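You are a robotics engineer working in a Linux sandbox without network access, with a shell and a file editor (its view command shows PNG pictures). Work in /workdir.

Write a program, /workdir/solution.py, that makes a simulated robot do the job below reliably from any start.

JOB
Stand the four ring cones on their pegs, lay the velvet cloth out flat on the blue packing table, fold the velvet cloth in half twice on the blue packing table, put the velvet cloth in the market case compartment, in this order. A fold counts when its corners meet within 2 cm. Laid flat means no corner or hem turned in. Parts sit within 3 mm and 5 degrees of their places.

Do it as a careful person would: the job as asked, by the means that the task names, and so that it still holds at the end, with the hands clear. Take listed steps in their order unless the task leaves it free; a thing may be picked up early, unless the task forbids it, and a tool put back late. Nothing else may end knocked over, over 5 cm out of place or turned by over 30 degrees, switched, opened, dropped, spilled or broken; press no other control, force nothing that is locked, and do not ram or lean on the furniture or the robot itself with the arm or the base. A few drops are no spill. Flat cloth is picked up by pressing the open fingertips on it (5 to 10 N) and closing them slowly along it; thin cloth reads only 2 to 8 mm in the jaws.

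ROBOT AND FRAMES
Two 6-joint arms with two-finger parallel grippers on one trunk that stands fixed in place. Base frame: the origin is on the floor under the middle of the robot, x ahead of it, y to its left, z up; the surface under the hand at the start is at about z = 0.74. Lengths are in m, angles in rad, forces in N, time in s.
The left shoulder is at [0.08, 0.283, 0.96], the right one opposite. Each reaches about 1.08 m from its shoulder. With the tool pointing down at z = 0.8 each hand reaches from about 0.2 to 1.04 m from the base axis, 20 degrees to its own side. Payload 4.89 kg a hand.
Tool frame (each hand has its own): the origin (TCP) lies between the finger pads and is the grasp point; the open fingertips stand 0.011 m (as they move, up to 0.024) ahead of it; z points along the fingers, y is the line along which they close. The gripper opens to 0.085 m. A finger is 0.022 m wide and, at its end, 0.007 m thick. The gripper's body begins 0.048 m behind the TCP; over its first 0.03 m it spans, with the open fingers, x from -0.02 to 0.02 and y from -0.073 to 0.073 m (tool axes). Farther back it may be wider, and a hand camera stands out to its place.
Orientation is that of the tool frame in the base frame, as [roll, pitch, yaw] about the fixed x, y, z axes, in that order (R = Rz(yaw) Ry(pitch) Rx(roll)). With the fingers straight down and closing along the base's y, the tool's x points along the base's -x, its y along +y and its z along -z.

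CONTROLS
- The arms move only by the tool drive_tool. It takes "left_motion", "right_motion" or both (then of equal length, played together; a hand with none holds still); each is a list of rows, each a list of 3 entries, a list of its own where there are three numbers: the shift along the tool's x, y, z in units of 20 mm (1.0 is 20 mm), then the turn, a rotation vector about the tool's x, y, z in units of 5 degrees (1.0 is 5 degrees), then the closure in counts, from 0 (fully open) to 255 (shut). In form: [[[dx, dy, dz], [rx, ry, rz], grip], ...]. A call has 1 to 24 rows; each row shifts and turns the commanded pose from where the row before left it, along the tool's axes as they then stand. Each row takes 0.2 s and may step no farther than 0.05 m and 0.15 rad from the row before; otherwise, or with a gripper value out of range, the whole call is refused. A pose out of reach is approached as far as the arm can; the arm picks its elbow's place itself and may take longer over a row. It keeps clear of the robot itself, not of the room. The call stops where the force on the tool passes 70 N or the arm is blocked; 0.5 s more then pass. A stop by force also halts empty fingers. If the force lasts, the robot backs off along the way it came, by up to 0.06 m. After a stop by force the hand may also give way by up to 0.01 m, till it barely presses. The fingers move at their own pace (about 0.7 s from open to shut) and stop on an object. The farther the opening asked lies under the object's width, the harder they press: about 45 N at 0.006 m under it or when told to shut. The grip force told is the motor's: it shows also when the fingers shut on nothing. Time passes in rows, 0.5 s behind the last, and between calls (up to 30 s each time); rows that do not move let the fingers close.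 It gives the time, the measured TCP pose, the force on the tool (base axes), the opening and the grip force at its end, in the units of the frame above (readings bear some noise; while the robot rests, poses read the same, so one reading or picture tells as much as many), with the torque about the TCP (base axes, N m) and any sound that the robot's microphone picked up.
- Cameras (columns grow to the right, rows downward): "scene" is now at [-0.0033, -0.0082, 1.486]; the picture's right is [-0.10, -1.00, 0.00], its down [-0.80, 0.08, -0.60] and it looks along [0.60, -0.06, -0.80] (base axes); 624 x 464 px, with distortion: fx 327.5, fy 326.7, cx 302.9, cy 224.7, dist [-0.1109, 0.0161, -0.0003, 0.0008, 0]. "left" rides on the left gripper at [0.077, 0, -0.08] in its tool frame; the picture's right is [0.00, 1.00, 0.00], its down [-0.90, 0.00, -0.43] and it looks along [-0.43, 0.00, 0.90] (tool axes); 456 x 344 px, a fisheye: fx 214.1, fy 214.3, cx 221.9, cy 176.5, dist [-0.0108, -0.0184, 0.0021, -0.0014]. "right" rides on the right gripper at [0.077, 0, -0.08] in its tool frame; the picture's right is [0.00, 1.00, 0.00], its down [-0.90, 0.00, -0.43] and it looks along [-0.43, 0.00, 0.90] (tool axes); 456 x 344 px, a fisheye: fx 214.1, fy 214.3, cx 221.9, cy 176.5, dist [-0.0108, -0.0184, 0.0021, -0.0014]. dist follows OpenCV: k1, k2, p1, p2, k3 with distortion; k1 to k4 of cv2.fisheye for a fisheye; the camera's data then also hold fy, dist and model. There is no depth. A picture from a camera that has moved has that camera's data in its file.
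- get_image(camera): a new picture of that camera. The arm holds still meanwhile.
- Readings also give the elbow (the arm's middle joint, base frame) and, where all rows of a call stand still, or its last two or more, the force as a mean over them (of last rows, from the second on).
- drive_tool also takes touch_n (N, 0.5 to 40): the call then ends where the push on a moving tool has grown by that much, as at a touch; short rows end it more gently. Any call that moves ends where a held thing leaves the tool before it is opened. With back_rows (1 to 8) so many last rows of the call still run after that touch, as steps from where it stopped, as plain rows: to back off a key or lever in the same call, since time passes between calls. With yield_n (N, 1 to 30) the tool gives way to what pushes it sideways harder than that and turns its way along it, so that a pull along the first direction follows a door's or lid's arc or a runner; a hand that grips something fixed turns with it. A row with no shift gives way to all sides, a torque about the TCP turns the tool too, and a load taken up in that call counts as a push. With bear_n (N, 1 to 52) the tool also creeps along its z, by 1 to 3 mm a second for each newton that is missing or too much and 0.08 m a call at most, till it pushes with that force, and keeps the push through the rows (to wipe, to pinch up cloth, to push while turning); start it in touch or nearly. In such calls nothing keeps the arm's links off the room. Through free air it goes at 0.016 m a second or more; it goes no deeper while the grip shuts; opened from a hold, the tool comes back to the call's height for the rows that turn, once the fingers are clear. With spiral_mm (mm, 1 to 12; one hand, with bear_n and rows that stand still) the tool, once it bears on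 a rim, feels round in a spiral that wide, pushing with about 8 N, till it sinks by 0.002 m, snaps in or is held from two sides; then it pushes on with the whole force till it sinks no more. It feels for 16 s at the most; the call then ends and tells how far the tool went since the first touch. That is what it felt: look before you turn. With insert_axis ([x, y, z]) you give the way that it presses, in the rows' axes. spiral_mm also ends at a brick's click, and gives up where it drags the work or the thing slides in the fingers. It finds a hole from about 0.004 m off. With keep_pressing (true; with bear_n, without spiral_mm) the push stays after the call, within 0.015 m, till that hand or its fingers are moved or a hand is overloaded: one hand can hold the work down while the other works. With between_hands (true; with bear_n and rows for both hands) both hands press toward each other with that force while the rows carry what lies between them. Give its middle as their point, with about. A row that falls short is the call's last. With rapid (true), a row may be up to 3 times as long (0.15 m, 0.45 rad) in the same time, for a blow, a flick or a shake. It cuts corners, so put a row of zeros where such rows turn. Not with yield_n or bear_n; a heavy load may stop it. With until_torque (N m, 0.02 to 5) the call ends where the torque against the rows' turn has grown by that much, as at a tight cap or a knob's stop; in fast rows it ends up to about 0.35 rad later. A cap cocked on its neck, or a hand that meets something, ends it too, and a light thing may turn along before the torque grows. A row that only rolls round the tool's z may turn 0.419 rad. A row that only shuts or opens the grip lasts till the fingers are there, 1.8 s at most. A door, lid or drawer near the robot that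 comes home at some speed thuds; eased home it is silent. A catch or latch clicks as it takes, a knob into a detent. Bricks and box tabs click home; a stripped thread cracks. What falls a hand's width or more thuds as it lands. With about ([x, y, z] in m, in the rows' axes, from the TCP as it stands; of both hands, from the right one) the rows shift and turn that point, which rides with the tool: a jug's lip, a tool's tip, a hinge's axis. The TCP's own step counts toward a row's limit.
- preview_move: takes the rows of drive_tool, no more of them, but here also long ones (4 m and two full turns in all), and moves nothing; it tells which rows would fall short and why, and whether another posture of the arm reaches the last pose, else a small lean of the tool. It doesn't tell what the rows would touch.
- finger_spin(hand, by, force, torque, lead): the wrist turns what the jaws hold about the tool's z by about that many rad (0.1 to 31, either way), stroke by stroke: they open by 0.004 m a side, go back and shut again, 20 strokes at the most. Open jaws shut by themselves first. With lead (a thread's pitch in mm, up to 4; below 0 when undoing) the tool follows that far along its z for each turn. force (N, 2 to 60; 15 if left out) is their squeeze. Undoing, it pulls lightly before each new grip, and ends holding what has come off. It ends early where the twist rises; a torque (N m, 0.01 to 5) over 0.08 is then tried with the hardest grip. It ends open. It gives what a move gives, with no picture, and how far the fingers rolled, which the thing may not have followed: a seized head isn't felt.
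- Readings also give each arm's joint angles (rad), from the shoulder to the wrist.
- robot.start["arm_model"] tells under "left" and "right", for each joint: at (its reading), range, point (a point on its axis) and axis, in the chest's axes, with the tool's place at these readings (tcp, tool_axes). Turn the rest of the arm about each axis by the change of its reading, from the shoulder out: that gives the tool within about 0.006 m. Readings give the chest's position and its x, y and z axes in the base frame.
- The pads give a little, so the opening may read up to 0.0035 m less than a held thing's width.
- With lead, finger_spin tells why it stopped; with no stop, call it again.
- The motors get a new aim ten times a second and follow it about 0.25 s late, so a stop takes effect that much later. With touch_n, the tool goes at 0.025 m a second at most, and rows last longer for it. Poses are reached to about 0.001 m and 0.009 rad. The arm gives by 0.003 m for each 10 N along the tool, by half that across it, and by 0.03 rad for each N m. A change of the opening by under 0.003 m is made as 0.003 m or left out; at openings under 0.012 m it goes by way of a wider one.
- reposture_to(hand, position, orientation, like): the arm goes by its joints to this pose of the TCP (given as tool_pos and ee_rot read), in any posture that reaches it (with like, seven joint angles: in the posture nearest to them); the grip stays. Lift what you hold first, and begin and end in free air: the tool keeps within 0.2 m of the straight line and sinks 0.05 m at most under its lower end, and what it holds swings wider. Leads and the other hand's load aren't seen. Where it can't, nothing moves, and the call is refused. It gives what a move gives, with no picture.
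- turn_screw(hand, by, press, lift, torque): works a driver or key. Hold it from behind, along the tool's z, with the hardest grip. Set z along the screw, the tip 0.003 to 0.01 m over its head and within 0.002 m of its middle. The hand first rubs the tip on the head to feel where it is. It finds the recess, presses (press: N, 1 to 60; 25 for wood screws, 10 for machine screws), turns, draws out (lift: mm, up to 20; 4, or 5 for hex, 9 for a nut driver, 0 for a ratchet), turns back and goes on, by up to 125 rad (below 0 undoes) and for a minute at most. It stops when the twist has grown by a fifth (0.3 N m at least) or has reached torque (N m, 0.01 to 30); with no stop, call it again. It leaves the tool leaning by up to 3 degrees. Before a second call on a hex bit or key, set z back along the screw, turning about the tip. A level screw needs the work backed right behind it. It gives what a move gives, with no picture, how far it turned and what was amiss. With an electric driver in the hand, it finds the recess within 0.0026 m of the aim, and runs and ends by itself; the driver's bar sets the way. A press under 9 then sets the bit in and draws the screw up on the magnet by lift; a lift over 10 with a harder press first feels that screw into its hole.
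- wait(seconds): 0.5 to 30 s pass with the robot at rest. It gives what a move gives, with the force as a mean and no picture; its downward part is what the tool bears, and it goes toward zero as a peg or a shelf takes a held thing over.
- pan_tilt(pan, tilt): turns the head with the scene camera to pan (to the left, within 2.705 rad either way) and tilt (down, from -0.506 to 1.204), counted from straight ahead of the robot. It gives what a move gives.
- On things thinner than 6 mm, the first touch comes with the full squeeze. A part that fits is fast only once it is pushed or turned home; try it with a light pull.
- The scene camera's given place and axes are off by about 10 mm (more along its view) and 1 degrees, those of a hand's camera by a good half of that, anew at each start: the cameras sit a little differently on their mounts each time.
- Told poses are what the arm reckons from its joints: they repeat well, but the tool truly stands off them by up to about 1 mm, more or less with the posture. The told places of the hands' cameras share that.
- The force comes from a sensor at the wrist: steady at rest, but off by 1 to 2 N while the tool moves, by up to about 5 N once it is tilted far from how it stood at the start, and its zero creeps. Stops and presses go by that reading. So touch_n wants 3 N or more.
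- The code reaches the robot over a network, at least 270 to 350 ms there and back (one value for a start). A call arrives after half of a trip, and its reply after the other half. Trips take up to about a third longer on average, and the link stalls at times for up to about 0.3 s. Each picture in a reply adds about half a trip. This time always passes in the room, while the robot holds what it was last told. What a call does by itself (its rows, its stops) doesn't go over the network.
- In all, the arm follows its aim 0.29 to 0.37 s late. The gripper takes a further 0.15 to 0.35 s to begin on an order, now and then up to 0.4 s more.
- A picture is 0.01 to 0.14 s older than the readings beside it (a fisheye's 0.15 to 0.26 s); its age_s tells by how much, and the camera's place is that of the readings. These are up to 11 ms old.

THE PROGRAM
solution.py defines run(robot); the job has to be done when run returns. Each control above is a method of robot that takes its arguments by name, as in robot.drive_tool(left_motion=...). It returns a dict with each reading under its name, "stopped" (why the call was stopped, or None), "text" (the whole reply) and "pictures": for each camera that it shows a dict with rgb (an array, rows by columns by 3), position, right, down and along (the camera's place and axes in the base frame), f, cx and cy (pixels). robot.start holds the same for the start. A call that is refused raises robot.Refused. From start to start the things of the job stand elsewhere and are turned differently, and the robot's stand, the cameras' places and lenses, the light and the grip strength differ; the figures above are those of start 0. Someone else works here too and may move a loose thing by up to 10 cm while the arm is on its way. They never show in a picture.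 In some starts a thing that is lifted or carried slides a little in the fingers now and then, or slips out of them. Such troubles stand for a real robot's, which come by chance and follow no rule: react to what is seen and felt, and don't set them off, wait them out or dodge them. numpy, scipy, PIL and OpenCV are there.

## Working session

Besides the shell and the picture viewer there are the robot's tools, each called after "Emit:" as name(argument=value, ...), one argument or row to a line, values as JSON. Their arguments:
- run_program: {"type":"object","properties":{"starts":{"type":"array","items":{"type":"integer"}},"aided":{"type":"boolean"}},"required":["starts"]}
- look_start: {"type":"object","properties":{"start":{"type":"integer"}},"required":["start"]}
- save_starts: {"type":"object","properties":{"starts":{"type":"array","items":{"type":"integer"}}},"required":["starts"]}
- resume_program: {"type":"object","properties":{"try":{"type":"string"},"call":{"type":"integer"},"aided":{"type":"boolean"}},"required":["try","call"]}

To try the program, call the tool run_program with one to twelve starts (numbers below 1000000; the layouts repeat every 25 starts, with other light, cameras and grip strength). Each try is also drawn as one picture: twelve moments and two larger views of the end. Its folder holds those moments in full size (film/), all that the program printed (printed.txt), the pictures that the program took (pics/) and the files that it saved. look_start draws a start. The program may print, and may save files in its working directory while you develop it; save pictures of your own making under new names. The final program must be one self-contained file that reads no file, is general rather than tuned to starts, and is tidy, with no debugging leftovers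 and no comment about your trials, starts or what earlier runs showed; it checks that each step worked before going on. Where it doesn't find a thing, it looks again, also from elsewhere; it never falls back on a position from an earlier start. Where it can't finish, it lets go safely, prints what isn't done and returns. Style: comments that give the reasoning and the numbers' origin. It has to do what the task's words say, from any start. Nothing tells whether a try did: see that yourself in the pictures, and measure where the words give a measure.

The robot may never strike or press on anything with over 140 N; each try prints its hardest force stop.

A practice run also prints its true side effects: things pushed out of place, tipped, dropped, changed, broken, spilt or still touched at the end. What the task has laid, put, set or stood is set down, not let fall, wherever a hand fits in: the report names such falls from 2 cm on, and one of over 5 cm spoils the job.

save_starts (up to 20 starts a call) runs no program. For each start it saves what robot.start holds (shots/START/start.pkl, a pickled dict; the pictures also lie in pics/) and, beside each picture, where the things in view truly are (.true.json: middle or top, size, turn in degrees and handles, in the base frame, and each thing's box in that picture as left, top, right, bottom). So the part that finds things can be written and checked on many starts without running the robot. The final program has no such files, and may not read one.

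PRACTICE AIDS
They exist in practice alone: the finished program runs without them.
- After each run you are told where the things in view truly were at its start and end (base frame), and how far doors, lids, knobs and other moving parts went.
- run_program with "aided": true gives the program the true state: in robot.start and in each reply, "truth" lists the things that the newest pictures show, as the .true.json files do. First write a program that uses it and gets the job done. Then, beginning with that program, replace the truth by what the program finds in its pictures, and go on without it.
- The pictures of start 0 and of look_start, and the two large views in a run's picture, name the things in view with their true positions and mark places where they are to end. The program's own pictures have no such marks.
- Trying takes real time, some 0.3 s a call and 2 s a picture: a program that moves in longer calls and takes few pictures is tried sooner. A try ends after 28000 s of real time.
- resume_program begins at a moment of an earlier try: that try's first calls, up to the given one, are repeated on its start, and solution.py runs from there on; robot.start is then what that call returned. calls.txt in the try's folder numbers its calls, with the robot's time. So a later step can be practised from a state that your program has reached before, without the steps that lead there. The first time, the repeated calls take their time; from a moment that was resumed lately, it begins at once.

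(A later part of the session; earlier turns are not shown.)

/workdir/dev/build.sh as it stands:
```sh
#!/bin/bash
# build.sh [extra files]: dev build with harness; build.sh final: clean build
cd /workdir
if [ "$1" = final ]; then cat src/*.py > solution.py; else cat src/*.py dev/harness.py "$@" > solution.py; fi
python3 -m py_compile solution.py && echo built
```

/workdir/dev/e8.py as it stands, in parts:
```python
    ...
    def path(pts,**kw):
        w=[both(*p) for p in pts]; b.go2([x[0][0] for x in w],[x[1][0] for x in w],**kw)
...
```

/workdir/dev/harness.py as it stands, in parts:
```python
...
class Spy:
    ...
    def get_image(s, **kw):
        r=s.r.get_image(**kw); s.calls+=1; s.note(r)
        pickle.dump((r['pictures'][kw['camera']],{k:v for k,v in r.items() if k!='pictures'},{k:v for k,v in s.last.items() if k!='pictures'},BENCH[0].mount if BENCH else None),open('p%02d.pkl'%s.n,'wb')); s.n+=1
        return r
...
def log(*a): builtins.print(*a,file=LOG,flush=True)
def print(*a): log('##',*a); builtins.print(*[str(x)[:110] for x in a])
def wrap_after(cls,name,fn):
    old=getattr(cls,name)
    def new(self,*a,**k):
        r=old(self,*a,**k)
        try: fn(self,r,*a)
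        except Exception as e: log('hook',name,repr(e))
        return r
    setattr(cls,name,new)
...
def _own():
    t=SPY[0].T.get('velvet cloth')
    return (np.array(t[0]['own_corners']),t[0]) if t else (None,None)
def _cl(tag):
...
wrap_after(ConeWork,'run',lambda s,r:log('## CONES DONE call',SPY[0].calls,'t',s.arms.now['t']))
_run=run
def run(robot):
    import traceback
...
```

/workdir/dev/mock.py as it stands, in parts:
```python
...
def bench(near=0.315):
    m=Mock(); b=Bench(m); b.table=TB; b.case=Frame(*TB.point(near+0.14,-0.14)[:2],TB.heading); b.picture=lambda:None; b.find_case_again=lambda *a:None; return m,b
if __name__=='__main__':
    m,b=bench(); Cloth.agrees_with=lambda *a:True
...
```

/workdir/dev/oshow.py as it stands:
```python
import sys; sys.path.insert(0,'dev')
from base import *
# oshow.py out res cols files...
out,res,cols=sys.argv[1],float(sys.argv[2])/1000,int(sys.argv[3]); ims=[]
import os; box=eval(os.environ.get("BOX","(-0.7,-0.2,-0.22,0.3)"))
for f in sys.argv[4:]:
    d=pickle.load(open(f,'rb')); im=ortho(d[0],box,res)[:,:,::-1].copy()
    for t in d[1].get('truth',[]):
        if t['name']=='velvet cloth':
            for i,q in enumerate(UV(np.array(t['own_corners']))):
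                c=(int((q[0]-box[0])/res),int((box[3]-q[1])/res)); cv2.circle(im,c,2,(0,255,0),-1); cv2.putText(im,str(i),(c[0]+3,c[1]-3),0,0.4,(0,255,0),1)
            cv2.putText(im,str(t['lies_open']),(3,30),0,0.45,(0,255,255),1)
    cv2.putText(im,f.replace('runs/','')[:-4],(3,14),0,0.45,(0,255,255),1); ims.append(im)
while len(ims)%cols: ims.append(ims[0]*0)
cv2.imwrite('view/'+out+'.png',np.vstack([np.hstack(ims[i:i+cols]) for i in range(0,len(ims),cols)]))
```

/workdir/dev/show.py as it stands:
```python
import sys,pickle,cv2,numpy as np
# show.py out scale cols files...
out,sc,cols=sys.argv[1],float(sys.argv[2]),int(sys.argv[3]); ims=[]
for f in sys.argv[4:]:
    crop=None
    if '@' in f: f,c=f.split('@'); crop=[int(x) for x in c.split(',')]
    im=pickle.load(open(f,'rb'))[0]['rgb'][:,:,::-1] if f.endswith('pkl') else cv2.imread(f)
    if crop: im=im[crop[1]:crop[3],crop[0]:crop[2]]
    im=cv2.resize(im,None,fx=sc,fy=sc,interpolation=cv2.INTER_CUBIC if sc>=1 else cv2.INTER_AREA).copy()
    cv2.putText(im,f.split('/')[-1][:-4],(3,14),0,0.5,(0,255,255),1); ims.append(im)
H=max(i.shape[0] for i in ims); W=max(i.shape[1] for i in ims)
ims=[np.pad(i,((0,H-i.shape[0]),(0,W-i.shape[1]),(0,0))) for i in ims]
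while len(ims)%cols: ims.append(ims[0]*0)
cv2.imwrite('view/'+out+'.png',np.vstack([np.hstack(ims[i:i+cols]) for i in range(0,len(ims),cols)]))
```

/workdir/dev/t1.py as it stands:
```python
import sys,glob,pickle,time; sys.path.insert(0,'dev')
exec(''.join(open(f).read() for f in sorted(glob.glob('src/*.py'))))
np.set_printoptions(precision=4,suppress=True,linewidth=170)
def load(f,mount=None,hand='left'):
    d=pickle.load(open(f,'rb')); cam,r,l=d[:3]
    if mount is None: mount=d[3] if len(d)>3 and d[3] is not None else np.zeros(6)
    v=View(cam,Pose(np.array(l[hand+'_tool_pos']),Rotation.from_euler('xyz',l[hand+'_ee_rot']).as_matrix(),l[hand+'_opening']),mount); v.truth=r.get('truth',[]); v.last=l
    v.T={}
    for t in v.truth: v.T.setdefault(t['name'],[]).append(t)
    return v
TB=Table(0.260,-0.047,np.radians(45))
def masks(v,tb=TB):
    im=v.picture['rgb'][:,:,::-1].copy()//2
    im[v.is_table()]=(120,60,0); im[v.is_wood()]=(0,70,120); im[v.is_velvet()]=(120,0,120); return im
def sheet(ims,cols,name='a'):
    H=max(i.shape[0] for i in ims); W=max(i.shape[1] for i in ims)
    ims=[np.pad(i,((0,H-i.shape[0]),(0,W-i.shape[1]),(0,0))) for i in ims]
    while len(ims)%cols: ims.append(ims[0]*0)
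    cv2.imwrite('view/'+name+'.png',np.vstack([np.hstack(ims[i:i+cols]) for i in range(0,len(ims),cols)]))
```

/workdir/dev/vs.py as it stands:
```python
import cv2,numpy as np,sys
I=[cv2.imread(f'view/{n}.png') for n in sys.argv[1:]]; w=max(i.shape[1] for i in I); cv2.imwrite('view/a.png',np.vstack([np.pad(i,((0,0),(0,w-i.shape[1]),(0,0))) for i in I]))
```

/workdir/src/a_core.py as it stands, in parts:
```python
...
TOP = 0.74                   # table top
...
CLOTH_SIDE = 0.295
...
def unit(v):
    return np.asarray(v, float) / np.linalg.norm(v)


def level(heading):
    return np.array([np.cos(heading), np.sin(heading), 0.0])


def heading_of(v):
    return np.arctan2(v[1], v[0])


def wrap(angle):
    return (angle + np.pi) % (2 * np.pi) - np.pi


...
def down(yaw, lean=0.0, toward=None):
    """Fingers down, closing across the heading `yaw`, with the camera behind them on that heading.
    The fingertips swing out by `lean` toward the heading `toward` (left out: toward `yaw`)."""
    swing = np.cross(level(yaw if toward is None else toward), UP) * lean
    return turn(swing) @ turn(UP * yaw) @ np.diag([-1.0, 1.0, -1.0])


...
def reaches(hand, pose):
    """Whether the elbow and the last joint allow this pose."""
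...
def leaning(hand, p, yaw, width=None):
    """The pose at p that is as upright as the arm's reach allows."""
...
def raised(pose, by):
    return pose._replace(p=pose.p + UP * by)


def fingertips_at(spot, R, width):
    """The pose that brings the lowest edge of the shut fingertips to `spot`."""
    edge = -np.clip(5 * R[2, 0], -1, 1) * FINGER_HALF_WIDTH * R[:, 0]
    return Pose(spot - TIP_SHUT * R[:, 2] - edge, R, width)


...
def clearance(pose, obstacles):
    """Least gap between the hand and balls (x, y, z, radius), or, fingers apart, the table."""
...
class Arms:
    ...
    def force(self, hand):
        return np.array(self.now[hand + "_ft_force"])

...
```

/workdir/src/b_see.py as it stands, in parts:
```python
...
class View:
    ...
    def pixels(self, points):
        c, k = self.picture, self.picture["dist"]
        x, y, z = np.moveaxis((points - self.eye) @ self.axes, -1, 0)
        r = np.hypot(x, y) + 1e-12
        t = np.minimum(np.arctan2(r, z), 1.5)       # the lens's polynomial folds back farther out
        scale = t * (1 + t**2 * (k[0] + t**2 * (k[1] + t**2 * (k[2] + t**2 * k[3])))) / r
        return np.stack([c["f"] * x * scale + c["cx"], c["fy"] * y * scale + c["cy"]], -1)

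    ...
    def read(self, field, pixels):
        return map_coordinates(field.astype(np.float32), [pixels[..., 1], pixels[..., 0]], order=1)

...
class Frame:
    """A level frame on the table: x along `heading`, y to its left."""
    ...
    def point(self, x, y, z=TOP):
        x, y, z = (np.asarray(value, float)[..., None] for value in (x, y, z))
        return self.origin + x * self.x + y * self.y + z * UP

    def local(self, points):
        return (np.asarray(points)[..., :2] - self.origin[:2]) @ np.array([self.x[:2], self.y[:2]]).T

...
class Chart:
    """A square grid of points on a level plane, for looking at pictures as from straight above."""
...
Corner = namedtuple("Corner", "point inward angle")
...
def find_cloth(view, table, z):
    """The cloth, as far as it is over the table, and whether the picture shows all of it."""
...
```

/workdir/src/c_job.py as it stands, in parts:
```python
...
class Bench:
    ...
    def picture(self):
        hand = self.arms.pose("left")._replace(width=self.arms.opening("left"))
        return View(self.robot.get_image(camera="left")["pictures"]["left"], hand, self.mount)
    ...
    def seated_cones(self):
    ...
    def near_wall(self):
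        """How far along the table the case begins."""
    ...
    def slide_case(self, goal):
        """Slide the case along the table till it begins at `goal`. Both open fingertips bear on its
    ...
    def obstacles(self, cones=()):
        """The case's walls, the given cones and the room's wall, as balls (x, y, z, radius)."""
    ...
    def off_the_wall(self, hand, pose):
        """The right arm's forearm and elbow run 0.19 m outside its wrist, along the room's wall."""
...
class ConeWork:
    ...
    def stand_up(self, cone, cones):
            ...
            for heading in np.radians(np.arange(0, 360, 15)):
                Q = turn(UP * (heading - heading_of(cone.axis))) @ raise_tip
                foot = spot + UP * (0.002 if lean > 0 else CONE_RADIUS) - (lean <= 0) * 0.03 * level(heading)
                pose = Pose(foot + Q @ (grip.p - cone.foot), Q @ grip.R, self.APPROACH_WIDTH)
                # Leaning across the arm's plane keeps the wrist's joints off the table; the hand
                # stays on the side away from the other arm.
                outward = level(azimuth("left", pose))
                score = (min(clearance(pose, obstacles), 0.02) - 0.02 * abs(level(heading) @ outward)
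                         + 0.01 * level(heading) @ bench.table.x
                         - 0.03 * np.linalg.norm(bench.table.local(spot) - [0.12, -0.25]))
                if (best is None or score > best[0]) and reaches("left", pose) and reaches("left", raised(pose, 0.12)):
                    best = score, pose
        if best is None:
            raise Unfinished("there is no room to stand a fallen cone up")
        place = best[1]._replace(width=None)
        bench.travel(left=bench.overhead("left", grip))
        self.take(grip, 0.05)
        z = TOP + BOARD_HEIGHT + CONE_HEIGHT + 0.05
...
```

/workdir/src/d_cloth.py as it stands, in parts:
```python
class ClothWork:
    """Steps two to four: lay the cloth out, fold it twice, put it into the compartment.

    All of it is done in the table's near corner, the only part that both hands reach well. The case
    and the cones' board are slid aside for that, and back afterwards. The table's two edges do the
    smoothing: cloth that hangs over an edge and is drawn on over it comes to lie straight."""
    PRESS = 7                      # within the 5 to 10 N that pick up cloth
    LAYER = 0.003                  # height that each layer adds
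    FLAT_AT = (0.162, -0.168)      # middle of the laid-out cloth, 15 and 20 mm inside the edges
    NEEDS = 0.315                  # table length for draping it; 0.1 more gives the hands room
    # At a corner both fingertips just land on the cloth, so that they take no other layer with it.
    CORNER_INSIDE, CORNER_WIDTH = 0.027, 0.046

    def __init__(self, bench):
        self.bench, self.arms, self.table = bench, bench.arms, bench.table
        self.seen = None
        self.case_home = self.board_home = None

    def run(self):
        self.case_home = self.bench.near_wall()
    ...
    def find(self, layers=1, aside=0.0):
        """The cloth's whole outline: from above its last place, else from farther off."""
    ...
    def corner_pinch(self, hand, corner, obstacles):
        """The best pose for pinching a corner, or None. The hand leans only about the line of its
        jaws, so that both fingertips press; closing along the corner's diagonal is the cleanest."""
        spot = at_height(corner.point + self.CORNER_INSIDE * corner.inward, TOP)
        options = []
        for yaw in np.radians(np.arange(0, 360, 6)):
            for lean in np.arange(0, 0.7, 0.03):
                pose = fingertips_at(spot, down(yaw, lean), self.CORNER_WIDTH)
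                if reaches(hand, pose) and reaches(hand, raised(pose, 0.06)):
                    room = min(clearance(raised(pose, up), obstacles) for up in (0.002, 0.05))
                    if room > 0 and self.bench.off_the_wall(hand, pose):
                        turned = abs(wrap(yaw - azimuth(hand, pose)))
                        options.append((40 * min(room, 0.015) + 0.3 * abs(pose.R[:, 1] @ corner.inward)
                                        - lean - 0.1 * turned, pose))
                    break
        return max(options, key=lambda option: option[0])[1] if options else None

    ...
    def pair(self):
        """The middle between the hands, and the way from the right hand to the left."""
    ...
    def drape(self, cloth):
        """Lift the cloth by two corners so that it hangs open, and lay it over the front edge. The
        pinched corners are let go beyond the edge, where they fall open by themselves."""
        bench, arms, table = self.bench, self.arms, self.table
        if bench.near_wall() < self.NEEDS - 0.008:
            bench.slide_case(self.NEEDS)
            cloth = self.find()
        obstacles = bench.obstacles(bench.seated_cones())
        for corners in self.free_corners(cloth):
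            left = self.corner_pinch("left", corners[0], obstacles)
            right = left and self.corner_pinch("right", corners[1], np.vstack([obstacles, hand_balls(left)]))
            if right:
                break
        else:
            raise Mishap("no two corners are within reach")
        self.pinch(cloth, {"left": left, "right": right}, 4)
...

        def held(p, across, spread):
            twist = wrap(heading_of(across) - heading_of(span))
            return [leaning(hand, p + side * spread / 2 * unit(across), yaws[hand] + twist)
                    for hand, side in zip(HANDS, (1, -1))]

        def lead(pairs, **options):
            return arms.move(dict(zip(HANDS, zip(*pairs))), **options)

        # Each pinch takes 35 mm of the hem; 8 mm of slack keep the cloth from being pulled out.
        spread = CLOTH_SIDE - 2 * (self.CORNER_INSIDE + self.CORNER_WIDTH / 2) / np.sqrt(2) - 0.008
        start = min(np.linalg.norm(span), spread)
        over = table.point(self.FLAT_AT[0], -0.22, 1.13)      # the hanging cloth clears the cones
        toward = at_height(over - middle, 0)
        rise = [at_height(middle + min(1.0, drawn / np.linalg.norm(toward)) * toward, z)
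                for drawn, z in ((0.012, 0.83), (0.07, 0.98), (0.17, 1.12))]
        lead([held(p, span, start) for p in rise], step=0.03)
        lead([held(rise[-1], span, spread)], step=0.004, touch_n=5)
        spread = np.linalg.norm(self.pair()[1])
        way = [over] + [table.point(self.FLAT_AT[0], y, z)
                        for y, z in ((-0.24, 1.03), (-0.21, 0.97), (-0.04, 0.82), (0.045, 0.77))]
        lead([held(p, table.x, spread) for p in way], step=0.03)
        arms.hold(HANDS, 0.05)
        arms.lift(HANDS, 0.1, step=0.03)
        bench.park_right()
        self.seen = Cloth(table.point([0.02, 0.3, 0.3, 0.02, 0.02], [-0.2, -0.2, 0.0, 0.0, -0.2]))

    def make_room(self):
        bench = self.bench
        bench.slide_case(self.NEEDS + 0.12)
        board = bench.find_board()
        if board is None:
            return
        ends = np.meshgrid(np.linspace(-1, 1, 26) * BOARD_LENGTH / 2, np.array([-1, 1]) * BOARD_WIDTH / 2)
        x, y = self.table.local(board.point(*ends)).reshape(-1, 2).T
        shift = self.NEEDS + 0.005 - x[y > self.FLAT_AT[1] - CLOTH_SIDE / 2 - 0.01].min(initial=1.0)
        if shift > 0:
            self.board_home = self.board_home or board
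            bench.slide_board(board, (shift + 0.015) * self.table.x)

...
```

```bash
cd /workdir; BOX="(-0.75,-0.25,-0.15,0.35)" python3 dev/oshow.py b 1.4 4 runs/012_start{1,18,5,12}/d.pkl; python3 dev/show.py c 0.56 4 runs/012_start{1,18,5,12}/c.pkl; python3 dev/vs.py b c; tail -qn3 runs/012_start{1,18,5}/printed.txt | cut -c1-300
```

```text
  r=np.hypot(w[0],w[1]); phi=np.arctan2(w[1],w[0])-sg*np.arcsin(0.134/r)
d uv [[-0.501, 0.237], [-0.495, 0.003], [-0.659, -0.048], [-0.66, 0.193]] open 0.51 top 0.765 t 167.7
real 306.37477922439575
  call 55 t 145.8 left hand out of reach, approached as far as the arm can: row 1 (row 1: joint 6 at its end (1 is at the shoulder); short by 0.02 m and 0.017 rad)
d uv [[-0.404, 0.245], [-0.412, -0.046], [-0.438, -0.008], [-0.467, 0.277]] open 0.37 top 0.766 t 155.5
real 259.9523642063141
[[0.703, 0.168, 0.861], [0.533, -0.013, 0.857], [0.562, -0.037, 1.131], [0.726, 0.142, 1.095]] [-5.7, -4.9, -1.1] [6.2, 5.4, 0.3] 0.0025 0.0025
d uv [[-0.313, 0.129], [-0.605, 0.089], [-0.639, 0.276], [-0.358, 0.29]] open 0.59 top 0.748 t 165.1
real 288.35381722450256
```

View /workdir/view/a.png

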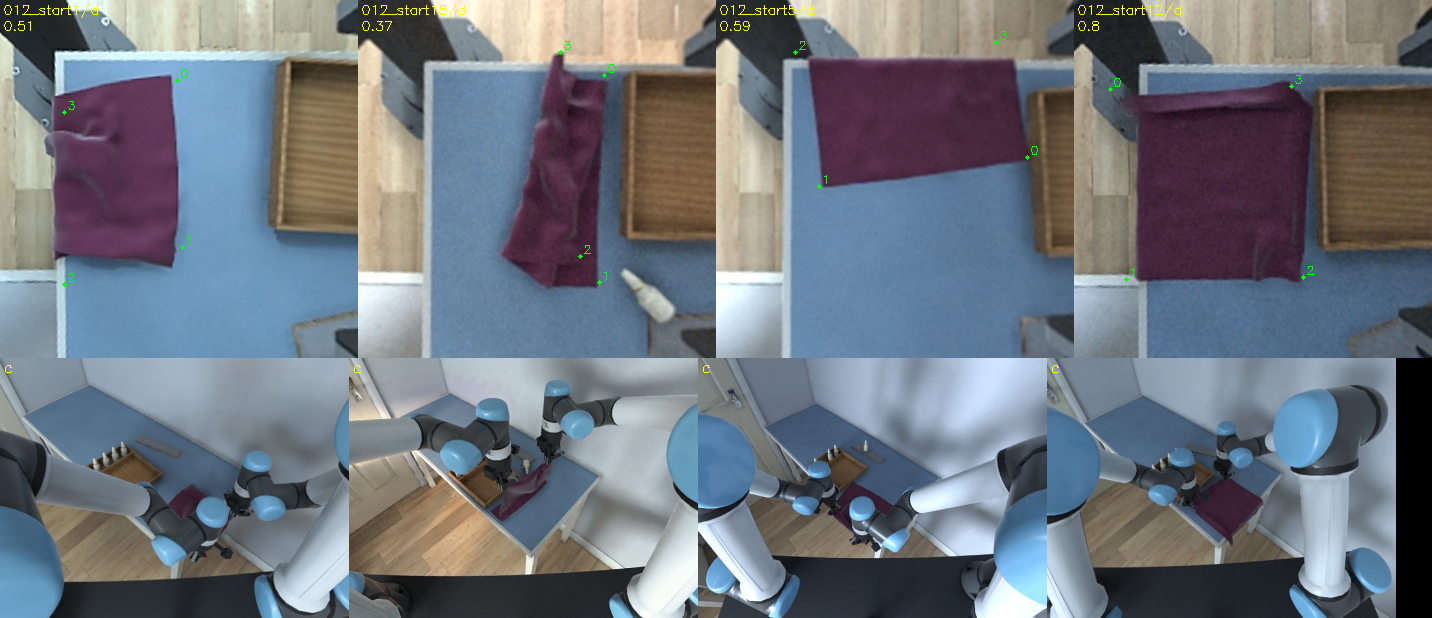

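```bash
cd /workdir; for s in 1 5 10 12 21; do grep -v '^  r=\|Warning' runs/012_start$s/printed.txt | tail -n6 | cut -c1-260 | grep -v '^real\|^cones'; done; python3 dev/show.py a 1.3 3 runs/012_start{1,5,12}/b.pkl@150,80,470,380
```

```text
 n 44 t 128.5 left [1.0186, 0.3124, 0.7664] [3.138, 0.22, 2.543] F [-1.1, 0.3, 6.1] open 0.0026 26.9 stop None
 n 50 t 142.8 right [0.8968, 0.1839, 0.7676] [3.139, 0.532, -2.497] F [-1.8, 2.3, 9.4] open 0.0026 31.6 stop None
[[0.709, 0.187, 0.852], [0.517, 0.008, 0.862], [0.561, -0.036, 1.131], [0.726, 0.142, 1.098]] [-6.4, -5.3, -1.4] [6.5, 6.4, 0.6] 0.0026 0.0026
d uv [[-0.501, 0.237], [-0.495, 0.003], [-0.659, -0.048], [-0.66, 0.193]] open 0.51 top 0.765 t 167.7
 n 48 t 127.0 left [1.0186, 0.3121, 0.767] [3.14, 0.222, 2.552] F [-1.8, -0.7, 7.6] open 0.0025 45.0 stop None
 n 54 t 141.4 right [0.8962, 0.1838, 0.7675] [-3.14, 0.531, -2.492] F [-1.3, 0.8, 7.3] open 0.0025 41.3 stop None
[[0.703, 0.168, 0.861], [0.533, -0.013, 0.857], [0.562, -0.037, 1.131], [0.726, 0.142, 1.095]] [-5.7, -4.9, -1.1] [6.2, 5.4, 0.3] 0.0025 0.0025
d uv [[-0.313, 0.129], [-0.605, 0.089], [-0.639, 0.276], [-0.358, 0.29]] open 0.59 top 0.748 t 165.1
 n 48 t 137.7 left [1.0194, 0.3122, 0.7664] [-3.142, 0.223, 2.553] F [0.8, 1.4, 7.9] open 0.0023 26.1 stop None
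 n 54 t 152.4 right [0.8968, 0.183, 0.7657] [3.136, 0.522, -2.496] F [-0.9, -0.9, 7.9] open 0.0032 21.3 stop None
[[0.711, 0.166, 0.863], [0.549, -0.008, 0.848], [0.564, -0.034, 1.13], [0.726, 0.141, 1.094]] [-5.4, -4.6, -0.4] [6.0, 4.6, -0.2] 0.0036 0.0023
d uv [[-0.337, 0.238], [-0.634, 0.232], [-0.62, -0.057], [-0.354, -0.028]] open 0.94 top 0.764 t 177.6
 n 44 t 112.2 left [1.0205, 0.3115, 0.7668] [3.138, 0.228, 2.548] F [1.2, 0.1, 7.8] open 0.0028 16.9 stop None
 n 50 t 126.1 right [0.8955, 0.1843, 0.767] [3.138, 0.527, -2.496] F [-2.3, 1.7, 6.5] open 0.0024 27.6 stop None
[[0.716, 0.174, 0.86], [0.53, -0.007, 0.861], [0.561, -0.04, 1.132], [0.72, 0.139, 1.1]] [-6.3, -5.5, -0.5] [7.4, 6.0, 0.1] 0.0024 0.0024
d uv [[-0.699, 0.224], [-0.676, -0.041], [-0.429, -0.038], [-0.445, 0.229]] open 0.8 top 0.762 t 151.9
 n 48 t 130.8 left [1.0191, 0.3112, 0.767] [-3.138, 0.218, 2.55] F [1.3, 0.6, 6.4] open 0.0024 24.5 stop None
 n 54 t 144.9 right [0.8963, 0.1844, 0.7675] [3.138, 0.534, -2.49] F [-2.5, 0.5, 8.7] open 0.0024 21.8 stop None
[[0.715, 0.182, 0.857], [0.518, -0.011, 0.858], [0.571, -0.028, 1.133], [0.722, 0.142, 1.098]] [-5.1, -4.7, -0.1] [5.1, 4.8, -0.4] 0.0024 0.0024
d uv [[-0.344, 0.244], [-0.641, 0.235], [-0.617, -0.036], [-0.356, -0.036]] open 0.96 top 0.771 t 169.2
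```

View /workdir/view/a.png

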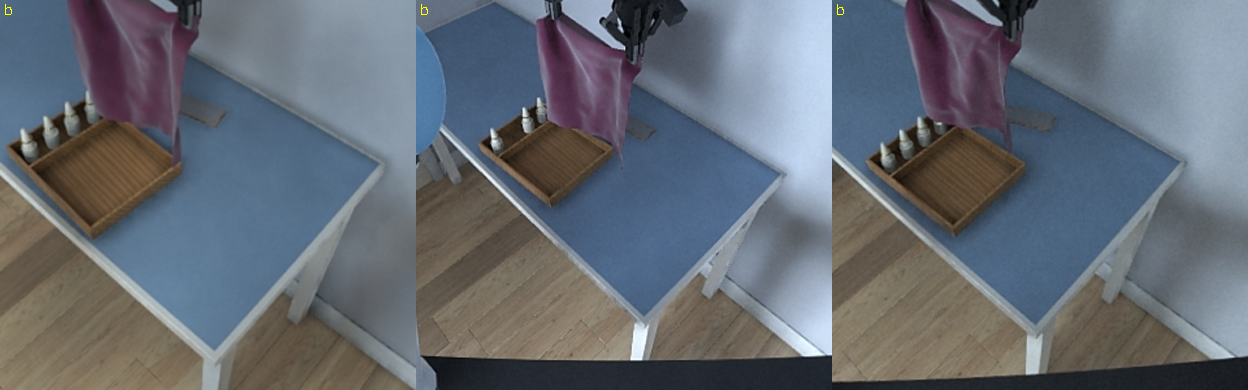

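```bash
cd /workdir; cat > /tmp/t.py <<'EOF'
import sys; sys.path.insert(0,'dev')
from mock import *
c=Corner(TB.point(0.586,-0.291),level(np.radians(55)),1); spot=c.point+0.025*c.inward
for near in (0.28,0.295,0.315):
  for yc,hd in ((-0.125,0),(-0.147,0),(-0.141,-5)):
    m,b=bench(); b.case=Frame(*TB.point(near+0.14+abs(hd)*0.0019,yc)[:2],TB.heading+np.radians(hd)); ob=b.obstacles(b.seated_cones()); out=[]
    for yaw in range(28,70,8):
        for lean in np.arange(0,0.9,0.01):
            pose=fingertips_at(spot,down(np.radians(yaw),lean),0.044)
            if reaches('right',pose):
                out.append((yaw,round(float(lean),2),round(clearance(raised(pose,0.002),ob)*1000),bool(b.off_the_wall('right',pose)))); break
    print(near,yc,hd,out)
EOF
python3 /tmp/t.py
```

```text
0.28 -0.125 0 [(28, 0.56, 3, True), (36, 0.55, 12, True), (44, 0.55, 24, True), (52, 0.57, 19, True), (60, 0.6, 16, True), (68, 0.66, 18, False)]
0.28 -0.147 0 [(28, 0.56, -1, True), (36, 0.55, 4, True), (44, 0.55, 9, True), (52, 0.57, 15, True), (60, 0.6, 10, True), (68, 0.66, 3, False)]
0.28 -0.141 -5 [(28, 0.56, -3, True), (36, 0.55, 4, True), (44, 0.55, 9, True), (52, 0.57, 13, True), (60, 0.6, 9, True), (68, 0.66, 3, False)]
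0.295 -0.125 0 [(28, 0.56, 3, True), (36, 0.55, 12, True), (44, 0.55, 11, True), (52, 0.57, 8, True), (60, 0.6, 10, True), (68, 0.66, 14, False)]
0.295 -0.147 0 [(28, 0.56, 1, True), (36, 0.55, 3, True), (44, 0.55, 9, True), (52, 0.57, 4, True), (60, 0.6, -2, True), (68, 0.66, -3, False)]
0.295 -0.141 -5 [(28, 0.56, -2, True), (36, 0.55, 1, True), (44, 0.55, 8, True), (52, 0.57, 1, True), (60, 0.6, -2, True), (68, 0.66, -2, False)]
0.315 -0.125 0 [(28, 0.56, 3, True), (36, 0.55, 0, True), (44, 0.55, 2, True), (52, 0.57, 5, True), (60, 0.6, 10, True), (68, 0.66, 14, False)]
0.315 -0.147 0 [(28, 0.56, 0, True), (36, 0.55, -1, True), (44, 0.55, -6, True), (52, 0.57, -3, True), (60, 0.6, -1, True), (68, 0.66, -3, False)]
0.315 -0.141 -5 [(28, 0.56, 0, True), (36, 0.55, -2, True), (44, 0.55, -6, True), (52, 0.57, -6, True), (60, 0.6, -3, True), (68, 0.66, -3, False)]
```

```bash
cd /workdir; python3 - <<'EOF'
p='/workdir/src/d_cloth.py'; s=open(p).read()
s=s.replace('''    NEEDS = 0.315                  # table length for draping it; 0.1 more gives the hands room
''','''    # The case begins this far along the table while the heap, just beyond it, is picked up; and
    # this far while the cloth is spread and folded.
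    CASE_FIRST, CASE_LATER = 0.29, 0.43
    TWIST = {"left": 0.0, "right": 0.0}
''')
s=s.replace('CORNER_INSIDE, CORNER_WIDTH = 0.027, 0.046','CORNER_INSIDE, CORNER_WIDTH = 0.022, 0.046')
s=s.replace('''        if bench.near_wall() < self.NEEDS - 0.008:
            bench.slide_case(self.NEEDS)
            cloth = self.find()
''','''        if table.local(cloth.middle)[0] > bench.near_wall():
            bench.slide_case(self.CASE_FIRST)
            cloth = self.find()
        else:
            self.make_room()
''')
s=s.replace('bench.slide_case(self.NEEDS + 0.12)','bench.slide_case(self.CASE_LATER)')
s=s.replace('shift = self.NEEDS + 0.005 - x[','shift = self.FLAT_AT[0] + CLOTH_SIDE / 2 + 0.01 - x[')
s=s.replace('if reaches(hand, pose) and reaches(hand, raised(pose, 0.06)):','if reaches(hand, pose) and reaches(hand, raised(pose, 0.06)):')
s=s.replace('for lean in np.arange(0, 0.7, 0.03):','for lean in np.arange(0, 0.7, 0.02):').replace('if room > 0 and self','if room > -0.003 and self')
s=s.replace('''        def held(p, across, spread):
            twist = wrap(heading_of(across) - heading_of(span))
            return [leaning(hand, p + side * spread / 2 * unit(across), yaws[hand] + twist)
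''','''        def held(p, across, spread):
            twist = wrap(heading_of(across) - heading_of(span))
            return [leaning(hand, p + side * spread / 2 * unit(across), yaws[hand] + twist + self.TWIST[hand] * (p[2] > 1.1 or across is not span))
''')
s=s.replace('''        # Each pinch takes 35 mm of the hem; 8 mm of slack keep the cloth from being pulled out.
        spread = CLOTH_SIDE - 2 * (self.CORNER_INSIDE + self.CORNER_WIDTH / 2) / np.sqrt(2) - 0.008
        start = min(np.linalg.norm(span), spread)
        over = table.point(self.FLAT_AT[0], -0.22, 1.13)      # the hanging cloth clears the cones
''','''        start = min(np.linalg.norm(span), 0.2)       # each pinch takes up to 40 mm of the hem
        x = min(self.FLAT_AT[0], bench.near_wall() - 0.165)
        over = table.point(x, -0.28, 1.13)           # the hanging cloth clears the cones
''')
s=s.replace('''        lead([held(rise[-1], span, spread)], step=0.004, touch_n=5)
        spread = np.linalg.norm(self.pair()[1])
        way = [over] + [table.point(self.FLAT_AT[0], y, z)
                        for y, z in ((-0.24, 1.03), (-0.21, 0.97), (-0.04, 0.82), (0.045, 0.77))]
''','''        lead([held(over, table.x, start)], step=0.03)
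        lead([held(over, table.x, CLOTH_SIDE - 0.04)], step=0.002, touch_n=3.5)
        spread = np.linalg.norm(self.pair()[1]) - 0.008
        self.hanging()
        way = [table.point(x, y, z) for y, z in ((-0.3, 1.03), (-0.22, 0.985), (-0.1, 0.89), (0.0, 0.8), (0.045, 0.772))]
''')
s=s.replace('''    def make_room(''','''    def hanging(self):
        pass

    def make_room(''')
open(p,'w').write(s)
p='/workdir/dev/harness.py'; s=open(p).read()
s=s.replace("_run=run\n","""def _scene(s,r,*a):
    SPY[0].get_image(camera='scene'); log('## spread',np.linalg.norm(s.pair()[1]),s.arms.force('left'),'pic',SPY[0].n-1)
wrap_after(ClothWork,'hanging',_cl('hanging')); wrap_after(ClothWork,'hanging',_scene)
_run=run
""")
open(p,'w').write(s)
EOF
python3 dev/mock.py; dev/build.sh
```

```text
[[([0.815, -0.269], 109), ([0.593, -0.288], 97)], [([0.78, -0.332], 113), ([0.593, -0.288], 97)], [([0.757, -0.346], 111), ([0.593, -0.288], 97)]]
{'left': (array([ 0.795, -0.274]), array([ -1.3176, -12.536 ,  -6.    ])), 'right': (array([ 0.6074, -0.2814]), array([ 23.8443, -21.4695,  48.    ]))}
drape 42.00000000000001 0.38512086868286133
draw 76.50000000000003
True
{'left': (array([ 0.292 , -0.1651]), array([   0.,   -0., -135.])), 'right': (array([ 0.033 , -0.1651]), array([ 0., -0., 45.]))}
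fold 104.60000000000001
{'left': (array([ 0.1578, -0.0482]), array([ -7.0711,  -7.0711, -45.    ])), 'right': (array([ 0.1578, -0.1668]), array([  7.0711,   7.0711, 135.    ]))}
fold 134.5
{'left': (array([ 0.1554, -0.0522]), array([ -7.0711,  -7.0711, -45.    ])), 'right': (array([ 0.1554, -0.1628]), array([  7.0711,   7.0711, 135.    ]))}
stow 183.39999999999998 72
   hold (0.0,) [ 0.4195 -0.3703] 0.765 [  -0.       -0.     -162.8113]
   hold (0.06,) [ 0.102 -0.25 ] 0.759 [   0.   -0. -135.]
0.33806395530700684
   hold (0.0,) [ 0.3577 -0.1194] 0.774 [-31.8254 -14.5651 -65.4084]
   hold (0.06,) [ 0.101  -0.2476] 0.76 [  23.5     -40.7032 -150.    ]
0.34473323822021484
   hold (0.0,) [ 0.422  -0.2747] 0.768 [ -25.1075   24.3847 -134.1634]
   hold (0.06,) [ 0.101  -0.2476] 0.76 [  23.5     -40.7032 -150.    ]
0.34150052070617676
built
```

```bash
cd /workdir; python3 - <<'EOF'
p='/workdir/src/c_job.py'; s=open(p).read()
s=s.replace("+ 0.01 * level(heading) @ bench.table.x\n","+ (-0.01 if lean > 0 else 0.01) * level(heading) @ bench.table.x\n")
open(p,'w').write(s)
EOF
dev/build.sh
```

```text
built
```

Emit:
run_program(
  starts=[5,18,21],
  aided=true,
)

```text
start 5: the program ran to its end; ended at 351 s after 138 calls; force stops 0; side effects: none; picture: runs/019_start5/film.png
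truly, at the start (base frame, m): market case middle [0.671, 0.18, 0.756], turned -135.0 degrees; ring cone middle [0.9, 0.088, 0.786], turned 141.0 degrees; ring cone middle [0.859, 0.038, 0.786], turned 141.0 degrees; ring cone middle [0.819, -0.012, 0.786], turned 141.0 degrees; ring cone middle [0.778, -0.061, 0.786], turned 141.0 degrees; velvet cloth middle [0.949, 0.301, 0.755], its own corners [[0.97, 0.364, 0.741], [0.883, 0.323, 0.741], [0.879, 0.163, 0.741], [1.029, 0.34, 0.741]], 35% lying open; blue packing table top [0.902, 0.23, 0.74], turned 135.0 degrees; market case compartment top [0.643, 0.152, 0.746], turned -135.0 degrees; grey cone board middle [0.839, 0.013, 0.743], turned -129.0 degrees
truly, at the end (base frame, m): market case middle [0.746, 0.272, 0.756], turned -135.0 degrees; ring cone middle [0.76, 0.397, 0.786], turned 178.0 degrees; ring cone middle [0.797, 0.36, 0.786], turned 175.0 degrees; ring cone middle [0.834, 0.323, 0.786], turned 176.0 degrees; ring cone middle [0.87, 0.287, 0.786], turned 137.0 degrees; velvet cloth middle [0.493, -0.057, 0.741], its own corners [[0.703, -0.055, 0.741], [0.496, -0.263, 0.741], [0.282, -0.058, 0.742], [0.487, 0.134, 0.76]], 100% lying open; blue packing table top [0.902, 0.23, 0.74], turned 135.0 degrees; market case compartment top [0.719, 0.245, 0.746], turned -135.0 degrees; grey cone board middle [0.839, 0.013, 0.743], turned -129.0 degrees
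CRASH Unfinished("the cloth wasn't found")

start 18: the program ran to its end; ended at 527 s after 190 calls; force stops 0; side effects: velvet cloth is still touched; picture: runs/019_start18/film.png
truly, at the start (base frame, m): market case middle [0.634, 0.156, 0.756], turned -136.0 degrees; ring cone middle [0.892, 0.071, 0.786], turned 136.0 degrees; ring cone middle [0.848, 0.024, 0.786], turned 136.0 degrees; ring cone middle [0.804, -0.022, 0.786], turned 136.0 degrees; ring cone middle [0.76, -0.068, 0.786], turned 136.0 degrees; velvet cloth middle [0.949, 0.301, 0.755], its own corners [[0.97, 0.364, 0.741], [0.883, 0.323, 0.741], [0.879, 0.163, 0.741], [1.029, 0.34, 0.741]], 35% lying open; blue packing table top [0.902, 0.23, 0.74], turned 135.0 degrees; market case compartment top [0.606, 0.129, 0.746], turned -136.0 degrees; grey cone board middle [0.826, 0.001, 0.743], turned -134.0 degrees
truly, at the end (base frame, m): market case middle [0.737, 0.287, 0.756], turned -133.0 degrees; ring cone middle [0.823, 0.341, 0.786], turned -172.0 degrees; ring cone middle [0.747, 0.412, 0.786], turned -87.0 degrees; ring cone middle [0.785, 0.377, 0.786], turned -86.0 degrees; ring cone middle [0.861, 0.306, 0.786], turned 144.0 degrees; velvet cloth middle [0.49, -0.065, 0.757], its own corners [[0.495, 0.119, 0.75], [0.331, -0.118, 0.748], [0.431, -0.238, 0.741], [0.671, -0.071, 0.741]], 75% lying open; market case compartment top [0.711, 0.258, 0.746], turned -133.0 degrees; grey cone board middle [0.826, 0.001, 0.743], turned -134.0 degrees
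cones, trying again: the cone didn't find its peg
CRASH Mishap('stopped in row 5 (left hand): the held thing left the tool; the commande

start 21: the program ran to its end; ended at 590 s after 220 calls; force stops 0; side effects: none; picture: runs/019_start21/film.png
truly, at the start (base frame, m): market case middle [0.664, 0.152, 0.756], turned -135.0 degrees; ring cone middle [0.881, 0.067, 0.786], turned 159.0 degrees; ring cone middle [0.858, 0.007, 0.786], turned 159.0 degrees; ring cone middle [0.835, -0.053, 0.786], turned 159.0 degrees; ring cone middle [0.812, -0.113, 0.786], turned 159.0 degrees; velvet cloth middle [0.949, 0.301, 0.755], its own corners [[0.97, 0.364, 0.741], [0.883, 0.323, 0.741], [0.879, 0.163, 0.741], [1.029, 0.34, 0.741]], 35% lying open; blue packing table top [0.902, 0.23, 0.74], turned 135.0 degrees; market case compartment top [0.636, 0.125, 0.746], turned -135.0 degrees; grey cone board middle [0.846, -0.023, 0.743], turned -111.0 degrees
truly, at the end (base frame, m): market case middle [0.651, 0.153, 0.756], turned -133.0 degrees; ring cone middle [0.661, 0.278, 0.786], turned 174.0 degrees; ring cone middle [0.699, 0.242, 0.786], turned -179.0 degrees; ring cone middle [0.737, 0.207, 0.786], turned -179.0 degrees; ring cone middle [0.775, 0.172, 0.786], turned -74.0 degrees; velvet cloth middle [0.637, 0.101, 0.755], its own corners [[0.561, 0.071, 0.759], [0.545, 0.116, 0.747], [0.547, 0.068, 0.758], [0.564, 0.057, 0.759]], 25% lying open; blue packing table top [0.902, 0.23, 0.74], turned 135.0 degrees; market case compartment top [0.625, 0.125, 0.746], turned -133.0 degrees
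```

```bash
cd /workdir; cat > dev/lg.sh <<'EOF'
#!/bin/bash
# lg.sh run pattern : '##' lines of the logs
for d in /workdir/runs/$1*; do echo "== $(basename $d)"; grep '^##' $d/log.txt | grep -E "${2:-.}" | sed 's/^## //; s/array//g; s/, /,/g' | cut -c1-${3:-230}; done
EOF
chmod +x dev/lg.sh; dev/lg.sh 019 'err|trying|drape|draw|fold|stow|hanging|spread|DONE|pinch call|real'; dev/lg.sh 019_start21 find
```

```text
== 019_start18
case err [ 1.1454 -0.0993] 0.8
case err [1.1199 0.1766] 0.8
take err ([-0.5,-0.5,0.0],0,0)
cones,trying again: the cone didn't find its peg
case err [ 1.3773 -0.8888] 0.7
take err ([1.6,0.4,0.0],0,0)
seat err [-2.2027  4.5649 -0.4   ]
case err [ 0.6557 -0.3299] 0.4
take err ([1.5,-0.4,0.0],0,0)
seat err [-1.4498 -0.0472  0.1   ]
case err [ 1.469  -0.2832] 0.4
take err ([1.2,-1.7,0.0],0,0)
seat err [-0.77    5.3278 -0.2   ]
case err [ 0.559  -0.1524] 0.1
take err ([1.7,-1.6,0.0],0,0)
seat err [-5.7123 -3.2122  1.6   ]
case err [ 1.6397 -0.339 ] 0.5
CONES DONE call 91 t 274.6
case err [ 0.8881 -0.7212] 0.0
pinch call 111 own [[791,-213,1],[698,-188,1],[584,-284,18],[795,-280,1]] open 0.29 top 0.788 
hanging call 114 own [[229,-264,116],[38,-229,122],[6,-265,398],[218,-272,365]] open 0.14 top 1.138 
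spread 0.1940326261225158 [-2.1 -1.7 -0.3] pic 27
drape call 119 own [[282,-167,1],[-12,-184,1],[6,27,-78],[233,41,-92]] open 0.69 top 0.756 
case err [ 1.0807 -0.4158] 0.8
draw_on call 137 own [[309,-319,1],[15,-319,1],[23,-75,23],[281,-39,20]] open 0.93 top 0.763 
pinch call 151 own [[286,-310,1],[31,-309,0],[26,-95,24],[285,-52,20]] open 0.89 top 0.764 
hanging call 154 own [[279,-293,366],[32,-281,354],[20,-238,118],[301,-244,137]] open 0.19 top 1.119 
spread 0.24544215204402037 [-1.9 -2.1  0. ] pic 36
drape call 159 own [[296,24,-102],[23,33,-95],[14,-175,6],[304,-171,1]] open 0.68 top 0.751 
draw_on call 177 own [[314,-26,9],[30,-22,16],[17,-312,6],[306,-314,1]] open 1.0 top 0.756 
pinch call 189 own [[313,-47,10],[26,-50,16],[12,-286,4],[305,-295,1]] open 0.84 top 0.756 
real 1023 t 526.8
== 019_start21
case err [-1.5692 -0.3031] 0.2
case err [-1.8437 -0.056 ] 0.2
take err ([-0.2,1.7,0.0],0,0)
seat err [-1.0245  0.8633 -0.5   ]
case err [-1.3472 -0.128 ] 0.3
take err ([-0.1,0.8,0.0],0,0)
seat err [-5.5475 -3.0514 -1.5   ]
case err [-1.6547  0.0457] -0.2
take err ([-0.9,0.8,0.0],0,0)
seat err [-1.5961  5.6049 -1.1   ]
case err [-0.9263 -0.5682] 0.2
take err ([-2.1,-0.0,0.0],0,1)
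seat err [ 1.7029 -0.4059  0.4   ]
case err [-1.1079 -0.0304] 0.5
CONES DONE call 72 t 196.2
case err [-1.0478 -0.4176] -0.2
pinch call 92 own [[793,-213,1],[700,-187,1],[606,-284,26],[798,-284,0]] open 0.3 top 0.788 
hanging call 95 own [[244,-243,113],[-20,-247,122],[12,-279,393],[225,-275,362]] open 0.14 top 1.133 
spread 0.2071931466048045 [-1.5 -1.8  0.3] pic 24
drape call 100 own [[283,-162,1],[-11,-187,1],[-6,11,-85],[225,34,-74]] open 0.67 top 0.769 
case err [-0.3417 -1.2221] 0.1
draw_on call 118 own [[306,-320,1],[14,-319,1],[8,-25,1],[281,-37,22]] open 0.99 top 0.762 
pinch call 132 own [[298,-312,1],[27,-302,0],[29,-37,1],[267,-31,22]] open 0.95 top 0.762 
hanging call 135 own [[-1,-325,115],[32,-271,361],[298,-285,365],[280,-307,111]] open 0.15 top 1.119 
spread 0.254206077818765 [-1.7 -1.6  0.5] pic 33
drape call 140 own [[7,-222,1],[19,11,-50],[298,16,-52],[291,-200,22]] open 0.82 top 0.762 
draw_on call 161 own [[16,-317,1],[31,-24,4],[318,-32,1],[299,-307,22]] open 1.0 top 0.762 
pinch call 173 own [[7,-273,1],[28,-49,3],[317,-52,1],[292,-288,22]] open 0.84 top 0.762 
fold call 179 own [[11,-61,1],[27,-65,5],[314,-70,1],[308,-49,1]] open 0.51 top 0.757 
pinch call 189 own [[30,-61,1],[49,-61,6],[297,-70,1],[290,-50,1]] open 0.44 top 0.765 
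fold call 195 own [[21,-110,19],[68,-62,5],[57,-64,7],[17,-129,13]] open 0.3 top 0.768 
case err [-1.3026 -0.7148] 0.1
case err [-1.1488 -0.0859] 0.2
pinch call 212 own [[26,-118,20],[75,-65,5],[59,-65,8],[21,-133,14]] open 0.26 top 0.767 
stow call 220 own [[297,-129,19],[318,-86,7],[285,-121,18],[289,-141,19]] open 0.25 top 0.785 
real 1256 t 589.0
== 019_start5
case err [-1.1888  0.8127] -0.0
case err [-1.3639  0.8593] -0.1
take err ([0.4,2.4,0.0],0,0)
seat err [ 0.0321 -0.4884 -3.9   ]
case err [-0.5898  1.0376] 0.7
take err ([-0.5,2.4,0.0],0,0)
seat err [0.9341 0.2764 0.    ]
case err [-0.9238  0.9687] 0.7
take err ([0.0,2.3,0.0],0,0)
seat err [-5.0483 -2.6153 -0.9   ]
case err [-0.6046  1.1331] 0.3
take err ([-1.0,0.6,0.0],0,0)
seat err [-5.0781 -1.8622 -0.4   ]
case err [-1.0945  1.3649] 0.5
CONES DONE call 69 t 180.5
case err [-1.1707  0.9514] 0.1
pinch call 89 own [[792,-214,1],[698,-190,1],[592,-295,5],[798,-282,1]] open 0.29 top 0.788 
hanging call 92 own [[239,-248,118],[-12,-253,125],[-8,-288,383],[227,-275,366]] open 0.13 top 1.128 
spread 0.20521335239208974 [-2.4 -1.4  0.3] pic 24
drape call 97 own [[288,-159,1],[-6,-179,1],[-15,17,-101],[228,10,-101]] open 0.65 top 0.758 
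case err [-0.8478  1.5879] 0.4
draw_on call 115 own [[306,-319,1],[13,-319,1],[8,-23,2],[288,-33,20]] open 1.0 top 0.76 
real 640 t 349.9
== 019_start21
find call 76 own [[793,-213,1],[703,-180,1],[586,-290,1],[818,-271,1]] open 0.35 top 0.788 quad [[813,-276],[798,-116],[575,-282],[708,-383]] sides [161,279,167,150] miss 0.044 area 0.0302 pic 19
find call 84 own [[793,-213,1],[703,-180,1],[586,-290,1],[818,-271,1]] open 0.35 top 0.788 quad [[813,-277],[796,-117],[552,-299],[743,-354]] sides [160,304,198,105] miss 0.043 area 0.0302 pic 21
find call 86 own [[793,-213,1],[703,-180,1],[586,-290,1],[818,-271,1]] open 0.35 top 0.788 quad [[809,-261],[800,-117],[548,-297],[756,-360]] sides [144,310,217,112] miss 0.043 area 0.0304 pic 22
find call 102 own [[283,-162,1],[-11,-187,1],[-6,11,-85],[225,34,-74]] open 0.67 top 0.769 quad [[233,9],[-6,9],[-6,-192],[290,-174]] sides [240,201,297,192] miss 0.016 area 0.0514 pic 25
find call 112 own [[283,-162,1],[-11,-187,1],[-6,11,-85],[225,34,-74]] open 0.67 top 0.769 quad [[234,9],[-6,9],[-5,-193],[289,-174]] sides [240,202,295,191] miss 0.017 area 0.0511 pic 28
find call 121 own [[306,-320,1],[14,-319,1],[8,-25,1],[281,-37,22]] open 0.99 top 0.762 quad [[296,-23],[7,-25],[19,-318],[305,-318]] sides [289,294,286,295] miss 0.014 area 0.0846 pic 29
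find call 125 own [[306,-320,1],[14,-319,1],[8,-25,1],[281,-37,22]] open 0.99 top 0.762 quad [[295,-22],[5,-25],[19,-318],[307,-318]] sides [290,294,288,296] miss 0.019 area 0.0848 pic 31
find call 143 own [[7,-222,1],[19,11,-50],[298,16,-52],[291,-200,22]] open 0.82 top 0.762 quad [[301,9],[8,9],[8,-220],[302,-216]] sides [292,229,295,225] miss 0.011 area 0.0664 pic 34
find call 155 own [[7,-222,1],[19,11,-50],[298,16,-52],[291,-200,22]] open 0.82 top 0.762 quad [[301,9],[9,9],[9,-221],[304,-216]] sides [292,230,295,225] miss 0.011 area 0.0665 pic 40
find call 164 own [[16,-317,1],[31,-24,4],[318,-32,1],[299,-307,22]] open 1.0 top 0.762 quad [[320,-26],[26,-19],[18,-315],[311,-320]] sides [295,295,293,294] miss 0.008 area 0.0865 pic 41
find call 166 own [[16,-317,1],[31,-24,4],[318,-32,1],[299,-307,22]] open 1.0 top 0.762 quad [[320,-26],[25,-20],[18,-315],[312,-321]] sides [295,295,294,295] miss 0.008 area 0.0867 pic 42
find call 182 own [[11,-61,1],[27,-65,5],[314,-70,1],[308,-49,1]] open 0.51 top 0.757 quad [[315,-46],[14,-57],[20,-199],[317,-197]] sides [301,142,297,151] miss 0.013 area 0.0433 pic 44
find call 206 own [[21,-110,19],[68,-62,5],[57,-64,7],[17,-129,13]] open 0.3 top 0.768 quad [[202,-53],[-3,-67],[64,-223],[201,-196]] sides [205,169,140,143] miss 0.050 area 0.0239 pic 48
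find call 220 own [[297,-129,19],[318,-86,7],[285,-121,18],[289,-141,19]] open 0.25 top 0.785 quad [[443,-67],[291,-86],[314,-268],[462,-211]] sides [153,184,158,145] miss 0.030 area 0.0240 pic 50
```

```bash
cd /workdir; cat > dev/o.py <<'EOF'
# o.py cols scale run/pNN ... ; env XS, YS
import sys,os; sys.path.insert(0,'dev')
from t1 import *
def ortho(v,xs,ys,z=TOP,res=0.001,outline=False):
    ch=Chart(TB,xs,ys,res,z); px=v.pixels(ch.points).astype(np.float32); im=cv2.remap(v.picture['rgb'],px[...,0],px[...,1],cv2.INTER_CUBIC)[:,:,::-1].copy()
    im=(255*(im/255.)**0.7).astype(np.uint8)
    f=lambda p:tuple(((TB.local(p)-[xs[0],ys[0]])/res).round().astype(int).tolist())
    if outline:
        cl=find_cloth(v,TB,z)[0]
        if cl:
            for p in cl.points[::4]: cv2.circle(im,f(p),0,(0,255,255),-1)
    for t in v.T.get('velvet cloth',[]):
        for i,p in enumerate(t['own_corners']): cv2.circle(im,f(np.array(p)),2,[(0,0,255),(0,255,0),(255,255,0),(0,255,255)][i],-1)
    return im[::-1].copy()
if __name__=='__main__':
    xs=eval(os.environ.get('XS','(-0.03,0.35)')); ys=eval(os.environ.get('YS','(-0.35,0.03)')); ims=[]
    for f in sys.argv[3:]:
        im=ortho(load('runs/'+f+'.pkl'),xs,ys,TOP+0.003,float(sys.argv[2])/1000,'OUT' in os.environ); cv2.putText(im,f.replace('start',''),(3,12),0,0.4,(0,255,255),1); ims.append(im)
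    sheet(ims,int(sys.argv[1]))
EOF
python3 dev/o.py 4 1.05 019_start21/p{25,29,34,41,44,48} 019_start18/p{28,32} ; grep '##' runs/019_start5/log.txt | tail -22 | cut -c1-200 | head -8; ls runs/019_start5/*.pkl | tail -3
```

```text
## CONES DONE call 69 t 180.5
## find call 73 own [[792, -214, 1], [701, -181, 1], [585, -291, 1], [816, -273, 1]] open 0.35 top 0.788 quad [[809, -251], [788, -122], [545, -307], [748, -355]] sides [130, 305, 208, 122] miss 0.049
## case [0.6488 0.175  0.7863] table [ 0.2605 -0.0473  0.7891] mount [ 0.0015  0.0022 -0.0024  0.0078  0.0042 -0.0086] pic 21
## case err [-1.1707  0.9514] 0.1
## find call 81 own [[792, -214, 1], [701, -181, 1], [585, -291, 1], [816, -273, 1]] open 0.35 top 0.788 quad [[812, -277], [800, -114], [556, -297], [741, -354]] sides [164, 305, 194, 105] miss 0.047
## find call 83 own [[792, -214, 1], [701, -181, 1], [585, -291, 1], [816, -273, 1]] open 0.35 top 0.788 quad [[807, -261], [794, -119], [551, -297], [753, -359]] sides [143, 302, 212, 112] miss 0.040
## corners [[([0.815, -0.27], 104), ([0.59, -0.288], 94)], [([0.749, -0.152], 119), ([0.59, -0.288], 94)], [([0.707, -0.178], 135), ([0.59, -0.288], 94)]]
## pinch pose left (array([ 0.7958, -0.2776]), array([ -2.859 , -13.4505, -12.    ]))
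runs/019_start5/p37.pkl
runs/019_start5/p38.pkl
runs/019_start5/p39.pkl
```

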